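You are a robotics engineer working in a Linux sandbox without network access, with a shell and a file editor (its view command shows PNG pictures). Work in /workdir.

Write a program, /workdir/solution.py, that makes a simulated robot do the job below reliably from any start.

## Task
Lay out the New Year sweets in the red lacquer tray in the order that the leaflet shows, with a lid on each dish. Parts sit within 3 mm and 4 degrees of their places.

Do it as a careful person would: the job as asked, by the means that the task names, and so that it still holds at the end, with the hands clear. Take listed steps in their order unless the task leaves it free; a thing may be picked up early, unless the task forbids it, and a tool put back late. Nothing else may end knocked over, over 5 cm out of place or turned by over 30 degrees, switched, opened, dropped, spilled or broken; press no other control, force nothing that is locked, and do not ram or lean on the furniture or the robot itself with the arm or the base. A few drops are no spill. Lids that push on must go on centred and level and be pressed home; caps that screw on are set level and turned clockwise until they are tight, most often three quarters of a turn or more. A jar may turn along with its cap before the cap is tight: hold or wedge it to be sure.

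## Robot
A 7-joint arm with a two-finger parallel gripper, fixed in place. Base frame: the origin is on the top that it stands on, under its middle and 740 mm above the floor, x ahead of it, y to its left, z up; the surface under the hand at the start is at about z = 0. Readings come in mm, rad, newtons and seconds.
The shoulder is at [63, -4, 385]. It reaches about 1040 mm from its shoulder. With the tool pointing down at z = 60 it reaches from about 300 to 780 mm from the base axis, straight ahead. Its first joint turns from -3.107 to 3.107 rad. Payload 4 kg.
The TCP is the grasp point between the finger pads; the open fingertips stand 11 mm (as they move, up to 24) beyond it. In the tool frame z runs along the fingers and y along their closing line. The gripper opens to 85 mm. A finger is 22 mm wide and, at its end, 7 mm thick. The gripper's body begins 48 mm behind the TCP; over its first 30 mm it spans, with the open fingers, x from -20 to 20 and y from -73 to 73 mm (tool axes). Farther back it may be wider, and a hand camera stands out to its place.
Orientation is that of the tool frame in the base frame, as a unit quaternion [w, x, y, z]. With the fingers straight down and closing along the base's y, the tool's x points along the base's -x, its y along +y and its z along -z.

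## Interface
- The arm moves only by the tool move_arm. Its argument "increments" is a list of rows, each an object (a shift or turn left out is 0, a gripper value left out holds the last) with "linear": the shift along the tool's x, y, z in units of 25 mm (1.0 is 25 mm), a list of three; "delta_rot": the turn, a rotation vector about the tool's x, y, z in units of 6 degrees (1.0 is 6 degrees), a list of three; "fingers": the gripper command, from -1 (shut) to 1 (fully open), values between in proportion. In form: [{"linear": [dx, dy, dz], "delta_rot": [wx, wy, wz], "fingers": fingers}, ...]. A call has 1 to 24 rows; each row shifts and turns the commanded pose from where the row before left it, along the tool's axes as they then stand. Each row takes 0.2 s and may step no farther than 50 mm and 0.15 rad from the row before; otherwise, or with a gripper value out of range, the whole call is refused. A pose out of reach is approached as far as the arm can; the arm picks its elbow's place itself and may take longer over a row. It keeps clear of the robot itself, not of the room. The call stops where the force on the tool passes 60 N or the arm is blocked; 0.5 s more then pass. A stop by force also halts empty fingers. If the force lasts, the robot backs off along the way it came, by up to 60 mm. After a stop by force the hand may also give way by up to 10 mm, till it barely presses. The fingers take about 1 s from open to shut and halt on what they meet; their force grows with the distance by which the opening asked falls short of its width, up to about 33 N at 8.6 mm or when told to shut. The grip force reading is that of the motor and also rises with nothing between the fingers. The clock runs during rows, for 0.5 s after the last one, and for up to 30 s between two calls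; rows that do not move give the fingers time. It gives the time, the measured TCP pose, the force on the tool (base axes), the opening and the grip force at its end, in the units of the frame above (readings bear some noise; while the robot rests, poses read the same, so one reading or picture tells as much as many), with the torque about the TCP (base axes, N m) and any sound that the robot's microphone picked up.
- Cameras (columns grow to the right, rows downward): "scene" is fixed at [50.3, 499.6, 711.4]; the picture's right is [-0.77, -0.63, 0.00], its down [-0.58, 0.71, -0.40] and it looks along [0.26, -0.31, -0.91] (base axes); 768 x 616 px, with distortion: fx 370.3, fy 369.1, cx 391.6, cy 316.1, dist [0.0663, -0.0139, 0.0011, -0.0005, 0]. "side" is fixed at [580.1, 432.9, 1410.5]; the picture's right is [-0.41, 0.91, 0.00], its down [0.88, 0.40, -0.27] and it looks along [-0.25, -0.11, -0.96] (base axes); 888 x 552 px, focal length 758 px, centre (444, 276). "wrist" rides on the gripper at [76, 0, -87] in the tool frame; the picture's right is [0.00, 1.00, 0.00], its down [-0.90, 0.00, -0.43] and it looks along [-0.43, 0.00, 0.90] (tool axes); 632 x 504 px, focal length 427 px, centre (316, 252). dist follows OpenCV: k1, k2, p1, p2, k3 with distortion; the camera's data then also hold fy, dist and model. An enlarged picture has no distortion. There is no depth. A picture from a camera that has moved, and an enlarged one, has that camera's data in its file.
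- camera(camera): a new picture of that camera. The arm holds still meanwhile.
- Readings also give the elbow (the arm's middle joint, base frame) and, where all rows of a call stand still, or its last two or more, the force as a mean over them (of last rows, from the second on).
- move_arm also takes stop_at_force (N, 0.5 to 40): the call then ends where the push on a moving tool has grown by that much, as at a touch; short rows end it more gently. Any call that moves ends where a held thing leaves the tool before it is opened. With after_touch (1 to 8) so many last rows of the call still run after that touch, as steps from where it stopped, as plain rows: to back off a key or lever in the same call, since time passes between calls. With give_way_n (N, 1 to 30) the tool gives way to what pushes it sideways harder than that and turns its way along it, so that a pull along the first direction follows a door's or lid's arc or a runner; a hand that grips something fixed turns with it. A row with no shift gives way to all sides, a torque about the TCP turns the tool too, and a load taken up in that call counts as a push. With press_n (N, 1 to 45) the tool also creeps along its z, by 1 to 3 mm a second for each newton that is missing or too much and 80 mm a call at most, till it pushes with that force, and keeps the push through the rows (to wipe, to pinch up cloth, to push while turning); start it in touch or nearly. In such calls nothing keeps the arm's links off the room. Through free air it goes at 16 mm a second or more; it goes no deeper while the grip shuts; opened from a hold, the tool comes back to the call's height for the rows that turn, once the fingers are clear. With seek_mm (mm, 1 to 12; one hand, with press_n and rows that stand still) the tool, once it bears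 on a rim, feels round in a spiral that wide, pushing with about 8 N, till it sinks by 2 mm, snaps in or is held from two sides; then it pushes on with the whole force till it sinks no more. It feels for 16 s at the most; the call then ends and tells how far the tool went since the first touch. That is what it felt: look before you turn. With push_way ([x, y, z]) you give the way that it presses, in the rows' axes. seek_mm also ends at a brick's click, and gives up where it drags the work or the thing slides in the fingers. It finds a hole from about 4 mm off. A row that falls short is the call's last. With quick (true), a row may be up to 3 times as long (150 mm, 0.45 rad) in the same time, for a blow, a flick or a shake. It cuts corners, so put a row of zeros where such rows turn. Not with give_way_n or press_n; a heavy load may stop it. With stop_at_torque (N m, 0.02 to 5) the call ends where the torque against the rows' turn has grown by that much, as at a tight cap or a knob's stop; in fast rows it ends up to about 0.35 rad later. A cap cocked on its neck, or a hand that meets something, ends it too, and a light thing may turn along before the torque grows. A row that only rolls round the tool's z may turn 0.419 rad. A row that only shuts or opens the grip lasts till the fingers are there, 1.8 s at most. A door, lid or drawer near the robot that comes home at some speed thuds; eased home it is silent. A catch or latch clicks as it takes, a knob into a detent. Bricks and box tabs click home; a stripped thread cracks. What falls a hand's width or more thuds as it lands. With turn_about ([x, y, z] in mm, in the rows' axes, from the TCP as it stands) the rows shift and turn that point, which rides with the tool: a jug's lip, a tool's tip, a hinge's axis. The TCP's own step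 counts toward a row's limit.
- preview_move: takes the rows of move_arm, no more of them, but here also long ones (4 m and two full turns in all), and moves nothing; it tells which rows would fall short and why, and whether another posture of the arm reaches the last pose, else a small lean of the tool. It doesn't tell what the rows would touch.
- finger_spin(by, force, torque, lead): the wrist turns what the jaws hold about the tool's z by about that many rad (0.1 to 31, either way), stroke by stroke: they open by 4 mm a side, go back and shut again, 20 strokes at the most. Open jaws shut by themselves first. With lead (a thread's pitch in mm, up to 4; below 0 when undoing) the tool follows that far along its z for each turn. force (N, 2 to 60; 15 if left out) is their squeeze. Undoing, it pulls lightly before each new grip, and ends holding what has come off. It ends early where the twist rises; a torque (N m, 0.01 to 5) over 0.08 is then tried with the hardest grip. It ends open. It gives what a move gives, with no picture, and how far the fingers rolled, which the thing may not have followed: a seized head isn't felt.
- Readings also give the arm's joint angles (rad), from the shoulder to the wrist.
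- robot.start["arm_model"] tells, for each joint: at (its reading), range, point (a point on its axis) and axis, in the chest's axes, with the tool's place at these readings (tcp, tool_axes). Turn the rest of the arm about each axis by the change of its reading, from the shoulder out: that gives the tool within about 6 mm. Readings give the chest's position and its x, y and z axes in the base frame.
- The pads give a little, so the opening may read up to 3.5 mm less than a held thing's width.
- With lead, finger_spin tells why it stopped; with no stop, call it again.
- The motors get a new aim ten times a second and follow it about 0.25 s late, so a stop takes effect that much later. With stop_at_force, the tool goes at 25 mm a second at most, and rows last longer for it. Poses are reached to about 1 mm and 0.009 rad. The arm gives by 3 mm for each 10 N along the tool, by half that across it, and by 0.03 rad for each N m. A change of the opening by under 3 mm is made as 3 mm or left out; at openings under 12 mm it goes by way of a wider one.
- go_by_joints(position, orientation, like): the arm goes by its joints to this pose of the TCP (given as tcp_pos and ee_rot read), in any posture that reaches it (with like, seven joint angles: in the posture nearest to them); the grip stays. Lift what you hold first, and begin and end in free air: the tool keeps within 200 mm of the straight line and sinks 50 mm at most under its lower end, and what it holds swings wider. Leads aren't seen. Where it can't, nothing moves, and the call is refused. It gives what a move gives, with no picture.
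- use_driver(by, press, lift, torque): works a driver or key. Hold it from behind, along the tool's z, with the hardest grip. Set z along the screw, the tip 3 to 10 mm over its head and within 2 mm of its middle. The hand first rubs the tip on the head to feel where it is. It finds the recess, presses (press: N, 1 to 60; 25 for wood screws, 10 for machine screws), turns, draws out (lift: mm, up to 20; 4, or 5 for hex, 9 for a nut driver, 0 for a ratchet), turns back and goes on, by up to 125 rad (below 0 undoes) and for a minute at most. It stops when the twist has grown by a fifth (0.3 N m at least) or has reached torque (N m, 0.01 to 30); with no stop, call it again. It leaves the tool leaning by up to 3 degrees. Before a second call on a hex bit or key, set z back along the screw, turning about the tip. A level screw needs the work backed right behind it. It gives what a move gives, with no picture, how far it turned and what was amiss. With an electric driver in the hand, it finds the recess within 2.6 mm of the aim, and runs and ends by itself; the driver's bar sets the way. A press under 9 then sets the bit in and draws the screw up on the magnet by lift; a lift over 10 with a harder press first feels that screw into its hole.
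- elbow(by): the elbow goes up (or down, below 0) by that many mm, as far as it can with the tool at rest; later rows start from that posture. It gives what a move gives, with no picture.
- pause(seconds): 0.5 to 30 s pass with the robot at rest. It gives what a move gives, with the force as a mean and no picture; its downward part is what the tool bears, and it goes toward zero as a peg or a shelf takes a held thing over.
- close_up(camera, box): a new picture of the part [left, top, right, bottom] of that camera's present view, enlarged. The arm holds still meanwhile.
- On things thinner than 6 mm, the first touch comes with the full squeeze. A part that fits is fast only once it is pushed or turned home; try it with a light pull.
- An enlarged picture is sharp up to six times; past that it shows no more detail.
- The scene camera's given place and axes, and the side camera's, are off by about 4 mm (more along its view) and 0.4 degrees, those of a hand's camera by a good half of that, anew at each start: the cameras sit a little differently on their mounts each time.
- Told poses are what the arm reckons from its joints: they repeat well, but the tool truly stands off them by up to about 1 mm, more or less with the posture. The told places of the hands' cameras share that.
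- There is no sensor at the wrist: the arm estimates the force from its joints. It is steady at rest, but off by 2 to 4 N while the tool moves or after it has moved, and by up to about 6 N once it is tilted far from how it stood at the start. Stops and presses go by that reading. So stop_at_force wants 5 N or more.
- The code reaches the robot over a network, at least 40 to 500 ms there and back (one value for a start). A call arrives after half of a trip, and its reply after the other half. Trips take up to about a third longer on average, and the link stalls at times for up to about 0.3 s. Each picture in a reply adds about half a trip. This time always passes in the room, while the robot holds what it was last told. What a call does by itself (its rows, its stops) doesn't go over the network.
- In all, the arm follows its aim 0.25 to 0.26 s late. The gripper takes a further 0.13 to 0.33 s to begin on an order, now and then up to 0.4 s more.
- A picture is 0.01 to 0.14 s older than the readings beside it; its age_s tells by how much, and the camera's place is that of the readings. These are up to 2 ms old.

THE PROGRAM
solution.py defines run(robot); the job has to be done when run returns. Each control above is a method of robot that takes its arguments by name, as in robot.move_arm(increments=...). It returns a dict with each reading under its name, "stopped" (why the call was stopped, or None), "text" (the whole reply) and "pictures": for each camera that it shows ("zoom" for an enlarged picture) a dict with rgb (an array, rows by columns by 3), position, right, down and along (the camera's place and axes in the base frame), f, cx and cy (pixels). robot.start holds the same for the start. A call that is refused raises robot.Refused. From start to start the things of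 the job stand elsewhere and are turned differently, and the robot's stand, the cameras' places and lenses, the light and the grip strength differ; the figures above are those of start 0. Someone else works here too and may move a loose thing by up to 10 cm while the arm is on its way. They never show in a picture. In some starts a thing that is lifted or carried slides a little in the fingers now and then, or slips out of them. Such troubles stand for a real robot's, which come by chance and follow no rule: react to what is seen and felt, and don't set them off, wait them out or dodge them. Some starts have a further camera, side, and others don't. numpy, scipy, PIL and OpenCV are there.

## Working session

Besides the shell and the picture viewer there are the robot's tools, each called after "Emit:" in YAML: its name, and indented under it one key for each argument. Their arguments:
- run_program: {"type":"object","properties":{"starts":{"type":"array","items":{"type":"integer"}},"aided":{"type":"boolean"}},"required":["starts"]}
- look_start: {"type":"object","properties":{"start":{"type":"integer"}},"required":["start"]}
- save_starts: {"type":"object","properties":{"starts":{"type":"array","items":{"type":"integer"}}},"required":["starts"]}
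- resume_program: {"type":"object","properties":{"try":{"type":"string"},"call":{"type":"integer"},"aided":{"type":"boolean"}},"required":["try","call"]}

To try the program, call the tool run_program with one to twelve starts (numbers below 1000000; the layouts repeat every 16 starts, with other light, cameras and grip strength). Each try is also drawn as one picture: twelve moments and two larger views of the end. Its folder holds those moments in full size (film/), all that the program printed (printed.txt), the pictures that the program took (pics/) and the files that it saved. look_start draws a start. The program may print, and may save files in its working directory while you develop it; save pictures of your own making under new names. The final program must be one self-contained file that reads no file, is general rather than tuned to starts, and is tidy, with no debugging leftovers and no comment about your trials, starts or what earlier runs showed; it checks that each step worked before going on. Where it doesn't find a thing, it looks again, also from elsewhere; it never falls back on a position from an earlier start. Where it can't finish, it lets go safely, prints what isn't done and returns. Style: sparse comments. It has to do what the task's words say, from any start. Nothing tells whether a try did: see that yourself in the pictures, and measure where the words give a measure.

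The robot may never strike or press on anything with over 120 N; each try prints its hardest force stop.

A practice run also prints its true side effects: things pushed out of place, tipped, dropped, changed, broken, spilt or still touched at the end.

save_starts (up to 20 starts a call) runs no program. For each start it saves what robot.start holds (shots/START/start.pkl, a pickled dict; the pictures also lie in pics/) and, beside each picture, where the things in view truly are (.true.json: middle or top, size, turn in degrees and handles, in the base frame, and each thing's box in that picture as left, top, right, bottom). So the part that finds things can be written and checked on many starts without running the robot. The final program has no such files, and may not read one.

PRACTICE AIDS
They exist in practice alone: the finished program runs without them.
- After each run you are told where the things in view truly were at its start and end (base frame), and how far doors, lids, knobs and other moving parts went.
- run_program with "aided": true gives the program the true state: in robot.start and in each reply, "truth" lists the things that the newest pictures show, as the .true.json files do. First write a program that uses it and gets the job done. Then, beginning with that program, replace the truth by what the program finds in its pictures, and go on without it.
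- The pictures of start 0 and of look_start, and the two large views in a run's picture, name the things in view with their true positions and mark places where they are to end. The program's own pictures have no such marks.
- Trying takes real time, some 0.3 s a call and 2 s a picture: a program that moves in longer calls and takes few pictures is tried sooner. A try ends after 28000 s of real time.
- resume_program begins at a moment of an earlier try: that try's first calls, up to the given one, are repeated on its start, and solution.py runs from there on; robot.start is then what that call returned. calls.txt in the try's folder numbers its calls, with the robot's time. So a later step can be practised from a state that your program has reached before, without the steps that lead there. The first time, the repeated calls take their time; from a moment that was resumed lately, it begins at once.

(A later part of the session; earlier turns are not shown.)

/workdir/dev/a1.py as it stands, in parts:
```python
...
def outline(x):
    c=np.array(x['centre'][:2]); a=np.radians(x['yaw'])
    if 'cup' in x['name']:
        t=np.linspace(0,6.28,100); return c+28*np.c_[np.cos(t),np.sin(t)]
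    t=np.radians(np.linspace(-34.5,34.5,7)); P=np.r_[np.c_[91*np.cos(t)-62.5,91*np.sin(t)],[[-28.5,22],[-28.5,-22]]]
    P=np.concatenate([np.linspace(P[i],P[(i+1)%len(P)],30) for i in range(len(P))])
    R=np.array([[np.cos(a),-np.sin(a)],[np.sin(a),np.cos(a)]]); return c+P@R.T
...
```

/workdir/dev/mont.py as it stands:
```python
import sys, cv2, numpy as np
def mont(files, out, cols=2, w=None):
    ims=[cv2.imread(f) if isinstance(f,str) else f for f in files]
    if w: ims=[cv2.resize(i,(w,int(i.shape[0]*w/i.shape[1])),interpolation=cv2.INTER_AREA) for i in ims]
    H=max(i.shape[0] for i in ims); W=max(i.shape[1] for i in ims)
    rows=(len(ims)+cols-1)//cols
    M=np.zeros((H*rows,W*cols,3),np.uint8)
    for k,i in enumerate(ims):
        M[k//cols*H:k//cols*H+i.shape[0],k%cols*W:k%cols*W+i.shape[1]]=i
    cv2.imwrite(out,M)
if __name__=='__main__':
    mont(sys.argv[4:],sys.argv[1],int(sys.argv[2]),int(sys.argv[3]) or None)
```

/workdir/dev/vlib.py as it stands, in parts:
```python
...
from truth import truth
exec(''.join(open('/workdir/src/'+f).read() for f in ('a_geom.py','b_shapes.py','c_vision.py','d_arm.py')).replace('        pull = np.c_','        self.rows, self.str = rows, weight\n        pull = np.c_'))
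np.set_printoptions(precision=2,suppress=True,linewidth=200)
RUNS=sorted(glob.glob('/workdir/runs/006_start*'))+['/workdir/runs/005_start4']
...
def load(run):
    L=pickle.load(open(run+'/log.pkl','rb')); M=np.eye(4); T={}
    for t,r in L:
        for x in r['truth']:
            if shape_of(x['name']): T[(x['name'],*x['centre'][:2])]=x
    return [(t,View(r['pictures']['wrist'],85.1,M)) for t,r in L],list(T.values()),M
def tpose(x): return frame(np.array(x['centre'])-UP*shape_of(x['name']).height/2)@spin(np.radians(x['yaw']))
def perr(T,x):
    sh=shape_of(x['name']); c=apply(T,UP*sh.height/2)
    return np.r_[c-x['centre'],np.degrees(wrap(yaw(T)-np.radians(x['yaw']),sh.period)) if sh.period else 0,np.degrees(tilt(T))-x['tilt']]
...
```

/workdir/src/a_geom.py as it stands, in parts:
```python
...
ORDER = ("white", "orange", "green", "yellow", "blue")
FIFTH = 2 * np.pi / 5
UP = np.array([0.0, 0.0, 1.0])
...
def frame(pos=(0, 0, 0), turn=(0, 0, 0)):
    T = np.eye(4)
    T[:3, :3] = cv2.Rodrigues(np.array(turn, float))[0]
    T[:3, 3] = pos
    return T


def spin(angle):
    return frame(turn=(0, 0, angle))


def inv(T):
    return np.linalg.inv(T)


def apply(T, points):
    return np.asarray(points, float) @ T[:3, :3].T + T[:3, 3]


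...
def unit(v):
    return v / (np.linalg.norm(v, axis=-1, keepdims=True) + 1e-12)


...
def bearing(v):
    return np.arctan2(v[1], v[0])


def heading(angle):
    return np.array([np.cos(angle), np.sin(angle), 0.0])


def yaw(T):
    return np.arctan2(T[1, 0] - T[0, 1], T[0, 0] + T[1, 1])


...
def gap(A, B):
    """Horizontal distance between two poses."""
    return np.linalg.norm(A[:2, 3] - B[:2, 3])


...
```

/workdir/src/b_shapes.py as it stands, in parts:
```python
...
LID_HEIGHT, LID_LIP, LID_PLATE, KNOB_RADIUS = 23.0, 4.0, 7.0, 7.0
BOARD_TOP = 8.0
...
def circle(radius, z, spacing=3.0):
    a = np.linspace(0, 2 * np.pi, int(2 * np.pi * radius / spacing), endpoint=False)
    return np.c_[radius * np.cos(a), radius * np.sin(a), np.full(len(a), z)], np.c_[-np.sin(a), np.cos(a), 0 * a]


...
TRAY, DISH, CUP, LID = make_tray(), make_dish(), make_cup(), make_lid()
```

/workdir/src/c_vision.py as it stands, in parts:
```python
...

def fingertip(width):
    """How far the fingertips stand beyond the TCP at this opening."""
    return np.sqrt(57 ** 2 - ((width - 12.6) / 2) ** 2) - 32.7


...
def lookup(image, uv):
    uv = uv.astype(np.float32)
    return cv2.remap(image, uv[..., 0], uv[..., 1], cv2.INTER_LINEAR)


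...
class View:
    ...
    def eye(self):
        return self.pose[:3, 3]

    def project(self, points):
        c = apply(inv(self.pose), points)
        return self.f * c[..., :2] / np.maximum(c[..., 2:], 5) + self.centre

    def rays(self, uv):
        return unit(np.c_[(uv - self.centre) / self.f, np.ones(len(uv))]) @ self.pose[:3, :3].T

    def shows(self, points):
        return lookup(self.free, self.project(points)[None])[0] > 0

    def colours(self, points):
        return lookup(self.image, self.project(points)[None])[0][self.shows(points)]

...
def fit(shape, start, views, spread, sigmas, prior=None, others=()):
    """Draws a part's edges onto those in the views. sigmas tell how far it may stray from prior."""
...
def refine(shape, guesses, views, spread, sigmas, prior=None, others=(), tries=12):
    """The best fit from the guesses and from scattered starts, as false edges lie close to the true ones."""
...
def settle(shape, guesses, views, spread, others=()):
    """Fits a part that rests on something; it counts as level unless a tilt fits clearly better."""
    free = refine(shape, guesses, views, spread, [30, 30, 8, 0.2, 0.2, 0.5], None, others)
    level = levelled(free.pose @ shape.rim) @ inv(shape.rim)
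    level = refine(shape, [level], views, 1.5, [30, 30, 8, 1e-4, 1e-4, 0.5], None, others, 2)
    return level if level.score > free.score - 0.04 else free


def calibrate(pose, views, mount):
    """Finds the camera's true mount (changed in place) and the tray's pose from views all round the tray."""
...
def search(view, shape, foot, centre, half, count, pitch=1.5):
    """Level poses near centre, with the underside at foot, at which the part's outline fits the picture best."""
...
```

```bash
cd /workdir && cat > src/c2_find.py <<'E'


# ---------------------------------------------------------------- finding things

# Log red/green and log green/blue of what is in a part, then of its rim.
TINTS = {"white": (0.17, -0.02, 0.03, 0.04), "orange": (0.5, 0.9, 0.48, 0.5), "green": (-0.13, 0.33, -0.27, 0.28),
         "yellow": (0.13, 0.43, 0.1, 0.6), "blue": (0.72, 0.0, -0.17, -0.27), "cup": (0.09, 0.22, 0.22, 0.85)}
TRUG_HEIGHT, LEAFLET_HEIGHT = 90.0, 270.0


@dataclass(eq=False)
class Part:
    name: str
    shape: Shape
    pose: np.ndarray


def tint(rgb):
    return -np.diff(np.log(rgb + 8), axis=-1)


def identify(shape, pose, views):
    """The name of the part at this pose, told by its colours and texture, or None if it looks like none."""
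    rim = shape.outline[0]
    floor = apply(pose, np.concatenate([rim * (s, s, 1) - (0, 0, 0 if shape is LID else 4) for s in (0.45, 0.55, 0.65)]))
    knob = apply(pose, np.concatenate([circle(r, LID_HEIGHT - 4, 1.5)[0] for r in (3, 5.5)]))
    traits = []
    for view in views:
        seen = view.shows(floor)
        if seen.mean() > 0.5 and view.shows(apply(pose, rim)).mean() > 0.3:
            here, *beside = (lookup(view.image, view.project(floor[seen] + d)[None])[0] for d in (0, (3, 0, 0), (0, 3, 0)))
            grain = np.median(sum(np.abs(c - here).sum(1) for c in beside) / (here.sum(1) + 30))
            fill = np.median(here, 0)
            spot = np.abs(lookup(view.image, view.project(knob)[None])[0] - fill).sum(1).mean() / (fill.sum() + 30)
            traits.append([grain, spot, *tint(fill), *tint(np.median(view.colours(apply(pose, rim)), 0))])
    if not traits:
        return None
    grain, spot, *tints = np.median(traits, 0)
    if shape is LID:
        return "lid" if grain < 0.1 and spot > 0.1 and np.abs(tints[:2]).max() < 0.35 else None
    misfit = {name: np.linalg.norm(np.subtract(tints, TINTS[name]) * (1, 1, 0.4, 0.4))
              for name in (ORDER if shape is DISH else ["cup"])}
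    name = min(misfit, key=misfit.get)
    return name if grain > 0.1 and misfit[name] < (0.45 if shape is DISH else 0.25) else None


def showing(views, shape, pose):
    return [v for v in views if v.shows(apply(pose, shape.outline[0])).mean() > 0.45]


def find_parts(views, wanted, taken):
    """The best sightings of the wanted names, but for the spots that taken(pose) rules out."""
    sightings = []
    for shape, least in ((DISH, 0.7), (LID, 0.55), (CUP, 0.5)):
        if not any(SHAPES[name] is shape for name in wanted):
            continue
        hints = [f for v in views for f in search(v, shape, BOARD_TOP, v.eye, 0.82 * v.eye[2], 18, 2.0) if f.score > 0.33]
        tried = []
        for hint in sorted(hints, key=lambda f: -f.score):
            near = showing(views, shape, hint.pose)
            if taken(hint.pose) or not near or sum(gap(hint.pose, T) < 25 for T in tried) > 2:
                continue
            tried.append(hint.pose)
            rough = fit(shape, hint.pose, near, 4, LOOSE)
            if rough.score > 0.3 and identify(shape, rough.pose, near) in wanted:
                fine = refine(shape, [rough.pose], near, 3, LOOSE, tries=2)
                name = identify(shape, fine.pose, near)
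                if fine.score > least and name in wanted:
                    sightings.append((fine.score + 0.03 * len(near), Part(name, shape, fine.pose)))
    parts = []
    for _, part in sorted(sightings, key=lambda s: -s[0]):
        if sum(p.name == part.name for p in parts) < wanted.count(part.name) and all(gap(p.pose, part.pose) > 35 for p in parts):
            parts.append(part)
    return parts


def triangulate(views):
    """Points in space of the features that neighbouring views share."""
    sift, points = cv2.SIFT_create(), [np.zeros((0, 3))]
    features = [sift.detectAndCompute(cv2.cvtColor(v.rgb, cv2.COLOR_RGB2GRAY), v.free) for v in views]
    for a, b, (keys_a, marks_a), (keys_b, marks_b) in zip(views, views[1:], features, features[1:]):
        if min(len(keys_a), len(keys_b)) < 2:
            continue
        pairs = [m for m, n in cv2.BFMatcher().knnMatch(marks_a, marks_b, k=2) if m.distance < 0.85 * n.distance]
        if pairs:
            u = a.rays(np.array([keys_a[m.queryIdx].pt for m in pairs]))
            w = b.rays(np.array([keys_b[m.trainIdx].pt for m in pairs]))
            normal = np.cross(u, w)
            along = (np.cross(b.eye - a.eye, w) * normal).sum(1) / ((normal ** 2).sum(1) + 1e-9)
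            points.append((a.eye + u * along[:, None])[np.abs(unit(normal) @ (b.eye - a.eye)) < 2.5])
    return np.concatenate(points)


def find_leaflet(views):
    """The leaning leaflet: a frame on its lower edge with x to the back, its half width and its slope. Or None."""
    points = triangulate(views)
    points = points[(points[:, 2] > 45) & (points[:, 2] < LEAFLET_HEIGHT)]
    if len(points) < 15:
        return None
    chance, best = np.random.default_rng(0), np.zeros(len(points), bool)
    for a, b, c in points[chance.integers(len(points), size=(2000, 3))]:
        normal = unit(np.cross(b - a, c - a))
        on = np.abs((points - a) @ normal) < 3
        if 0.35 < abs(normal[2]) < 0.8 and on.sum() > best.sum():
            best = on
    if best.sum() < 15:
        return None
    points = points[best]
    middle = points.mean(0)
    normal = np.linalg.svd(points - middle, full_matrices=False)[2][2]
    back = heading(bearing(-normal * np.sign(normal[2])))
    slope = np.hypot(*normal[:2]) / abs(normal[2])
    foot = frame(middle - middle[2] * (UP + back / slope)) @ spin(bearing(back))
    low, high = np.percentile(apply(inv(foot), points)[:, 1], (1, 99))
    return foot @ frame((0, (low + high) / 2, 0)), max(215, (high - low) / 2 + 30), slope


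PITCH = 3.0
GRID = np.dstack(np.meshgrid(np.arange(-300, 950, PITCH), np.arange(-900, 950, PITCH), [0.0], indexing="ij"))


def cells(points):
    return np.clip(np.round((points[..., :2] - GRID[0, 0, :2]) / PITCH).astype(np.int32), 0, np.int32(GRID.shape[:2]) - 1)


def find_trug(views):
    """Where on the grid something large and blue stands."""
    blue, other = np.zeros((2, *GRID.shape[:2]), bool)
    for view in views:
        uv = view.project(GRID + (TRUG_HEIGHT - 4) * UP)
        seen, bluish = lookup(view.free, uv) > 0, tint(lookup(view.image, uv)).sum(2) < -0.25
        blue |= seen & bluish
        other |= seen & ~bluish
    labels, count = ndimage.label(blue & ~other)
    large = np.isin(labels, 1 + np.flatnonzero(np.bincount(labels.ravel(), minlength=count + 1)[1:] * PITCH ** 2 > 4000))
    return cv2.morphologyEx(large.astype(np.uint8), cv2.MORPH_CLOSE, np.ones((41, 41), np.uint8)) > 0


def fixed_heights(leaflet, trug):
    """Heights over the grid of all that is not to be handled, with room round the robot's own stand."""
    x, y = GRID[..., 0], GRID[..., 1]
    heights = np.maximum(TRUG_HEIGHT * trug, 115.0 * ((x < 115) & (x > -115) & (y > -165) & (y < 225)))
    heights[(np.hypot(x - 60, y) < 70) | (np.hypot(x + 57, y - 160) < 60)] = 600
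    if leaflet:
        foot, half, slope = leaflet
        back, side, _ = apply(inv(foot), GRID).transpose(2, 0, 1)
        heights = np.maximum(heights, back * slope * (back * slope < LEAFLET_HEIGHT + 10) * (np.abs(side) < half))
    return heights.astype(np.float32)
E
python - <<'E'
s=open('/workdir/src/b_shapes.py').read()
s+='''SHAPES = {**dict.fromkeys(ORDER, DISH), "cup": CUP, "lid": LID}
'''
open('/workdir/src/b_shapes.py','w').write(s)
s=open('/workdir/src/c_vision.py').read()
s=s.replace("[30, 30, 8, 0.2, 0.2, 0.5]","LOOSE").replace("[30, 30, 8, 1e-4, 1e-4, 0.5]","LEVEL")
s=s.replace('''

def fingertip''','''# How far a fit may stray in x, y, z and about them.
LOOSE, LEVEL = (30, 30, 8, 0.2, 0.2, 0.5), (30, 30, 8, 1e-4, 1e-4, 0.5)


def fingertip''',1)
open('/workdir/src/c_vision.py','w').write(s)
s=open('/workdir/dev/vlib.py').read()
s=s.replace("'c_vision.py',","'c_vision.py','c2_find.py',")
open('/workdir/dev/vlib.py','w').write(s)
E
cd dev; cat > s8.py <<'E'
from vlib import *
ims=[]
for run in RUNS[:8]:
    V,T,M=load(run)
    S=[v for t,v in V if t=='survey']
    tr=[x for x in T if 'lacq' in x['name']][0]
    tray=calibrate(tpose(tr)@spin(np.pi/2+FIFTH/2),[v for t,v in V if t=='tray'],M).pose
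    t0=time.time()
    P=find_parts(S,list(ORDER)+['cup']+['lid']*5,lambda T:gap(T,tray)<100)
    t1=time.time()
    out=[]
    for p in P:
        x=min(T,key=lambda x:gap(tpose(x),p.pose)); e=perr(p.pose,x)
        if p.name not in x['name'] or np.abs(e).max()>4: out.append((p.name,x['name'],e))
    L=find_leaflet(S); tg=find_trug(S)
    print(run[-7:],len(P),[n for n in SHAPES if n not in [p.name for p in P]],out,round(t1-t0,1),L and (L[0][:2,3],np.degrees(yaw(L[0])).round(),round(L[1]),L[2].round(2)),round(time.time()-t1,1))
    H=fixed_heights(L,tg); im=cv2.cvtColor(np.clip(H,0,255).astype(np.uint8),cv2.COLOR_GRAY2BGR)
    for p in P: cv2.polylines(im,[cells(apply(p.pose,p.shape.outline[0]))[:,::-1].copy()],True,(0,255,255))
    cv2.circle(im,tuple(cells(tray[:3,3])[::-1]),33,(0,0,255))
    ims.append(im[::-1,::-1])
mont(ims,'v.png',4,400)
E
python s8.py
```

```text
start17 10 [] [('lid', 'clear petal lid', array([-0.23,  1.31, -5.22, -0.55,  2.21]))] 17.5 (array([ 514.73, -145.71]), np.float64(-43.0), 215, np.float64(1.77)) 0.6
start18 10 ['orange'] [] 24.1 None 0.4
start19 11 [] [('lid', 'clear petal lid', array([ 2.04,  0.05, -0.27,  0.64,  5.75]))] 17.6 None 0.5
start22 11 [] [('lid', 'clear petal lid', array([-0.41,  0.63, -0.31, -0.44,  5.48]))] 16.0 None 0.5
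start24 11 [] [('orange', 'orange sweet dish', array([ 1.39,  2.63, -4.55,  0.28,  0.08])), ('lid', 'clear petal lid', array([0.45, 0.29, 0.25, 0.47, 4.09])), ('cup', 'gold lotus seed cup', array([ 0.16,  1.12, -8.97,  0.  , -3.71]))] 24.9 None 0.5
start26 11 [] [('lid', 'clear petal lid', array([-0.66,  0.01, -4.31, -0.01,  3.34])), ('cup', 'gold lotus seed cup', array([-1.4 ,  1.47, -6.68,  0.  ,  2.81]))] 17.3 (array([ 525.57, -142.63]), np.float64(-45.0), 215, np.float64(1.68)) 0.5
start31 11 [] [('cup', 'gold lotus seed cup', array([-1.76,  1.09, -6.39,  0.  , -3.4 ]))] 26.5 (array([427.44, 371.53]), np.float64(-0.0), 220, np.float64(1.76)) 0.5
_start4 11 [] [('cup', 'gold lotus seed cup', array([ -2.45,   4.76, -12.15,   0.  ,   2.45]))] 27.9 None 0.5
```

View /workdir/dev/v.png

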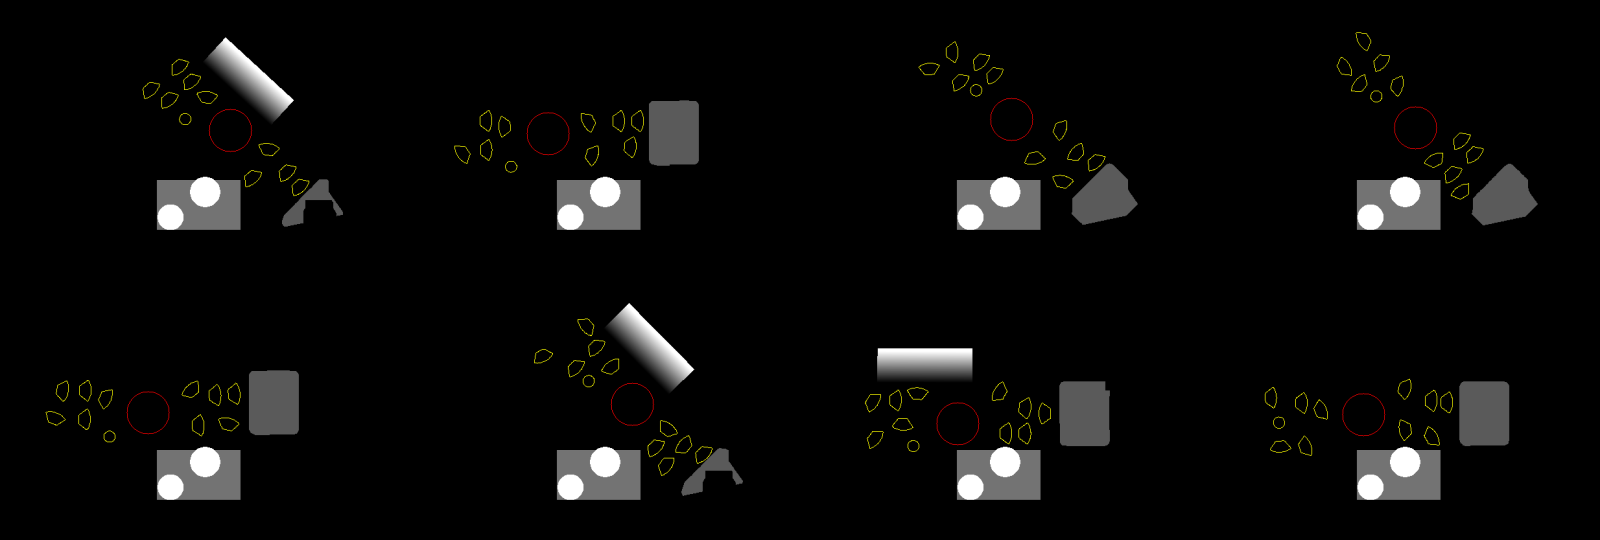

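```bash
cd /workdir/dev; cat > s9.py <<'E'
from vlib import *
ims=[]
for run in RUNS[:8]:
    V,T,M=load(run)
    S=[v for t,v in V if t=='survey']
    tr=[x for x in T if 'lacq' in x['name']][0]
    tray=calibrate(tpose(tr)@spin(np.pi/2+FIFTH/2),[v for t,v in V if t=='tray'],M).pose
    P=triangulate(S)
    print(run[-7:],len(P),((P[:,2]>45)&(P[:,2]<270)).sum(),((P[:,2]>75)&(P[:,2]<270)).sum())
    if run.endswith(('18','19')): ims+=[v.rgb[:,:,::-1] for v in (S[1:5] if run.endswith('18') else S[2:6])]
mont(ims,'v.png',4,400)
E
python s9.py
```

```text
start17 108 43 21
start18 46 7 6
start19 67 10 3
start22 65 14 8
start24 110 22 17
start26 85 37 18
start31 121 39 30
_start4 52 7 6
```

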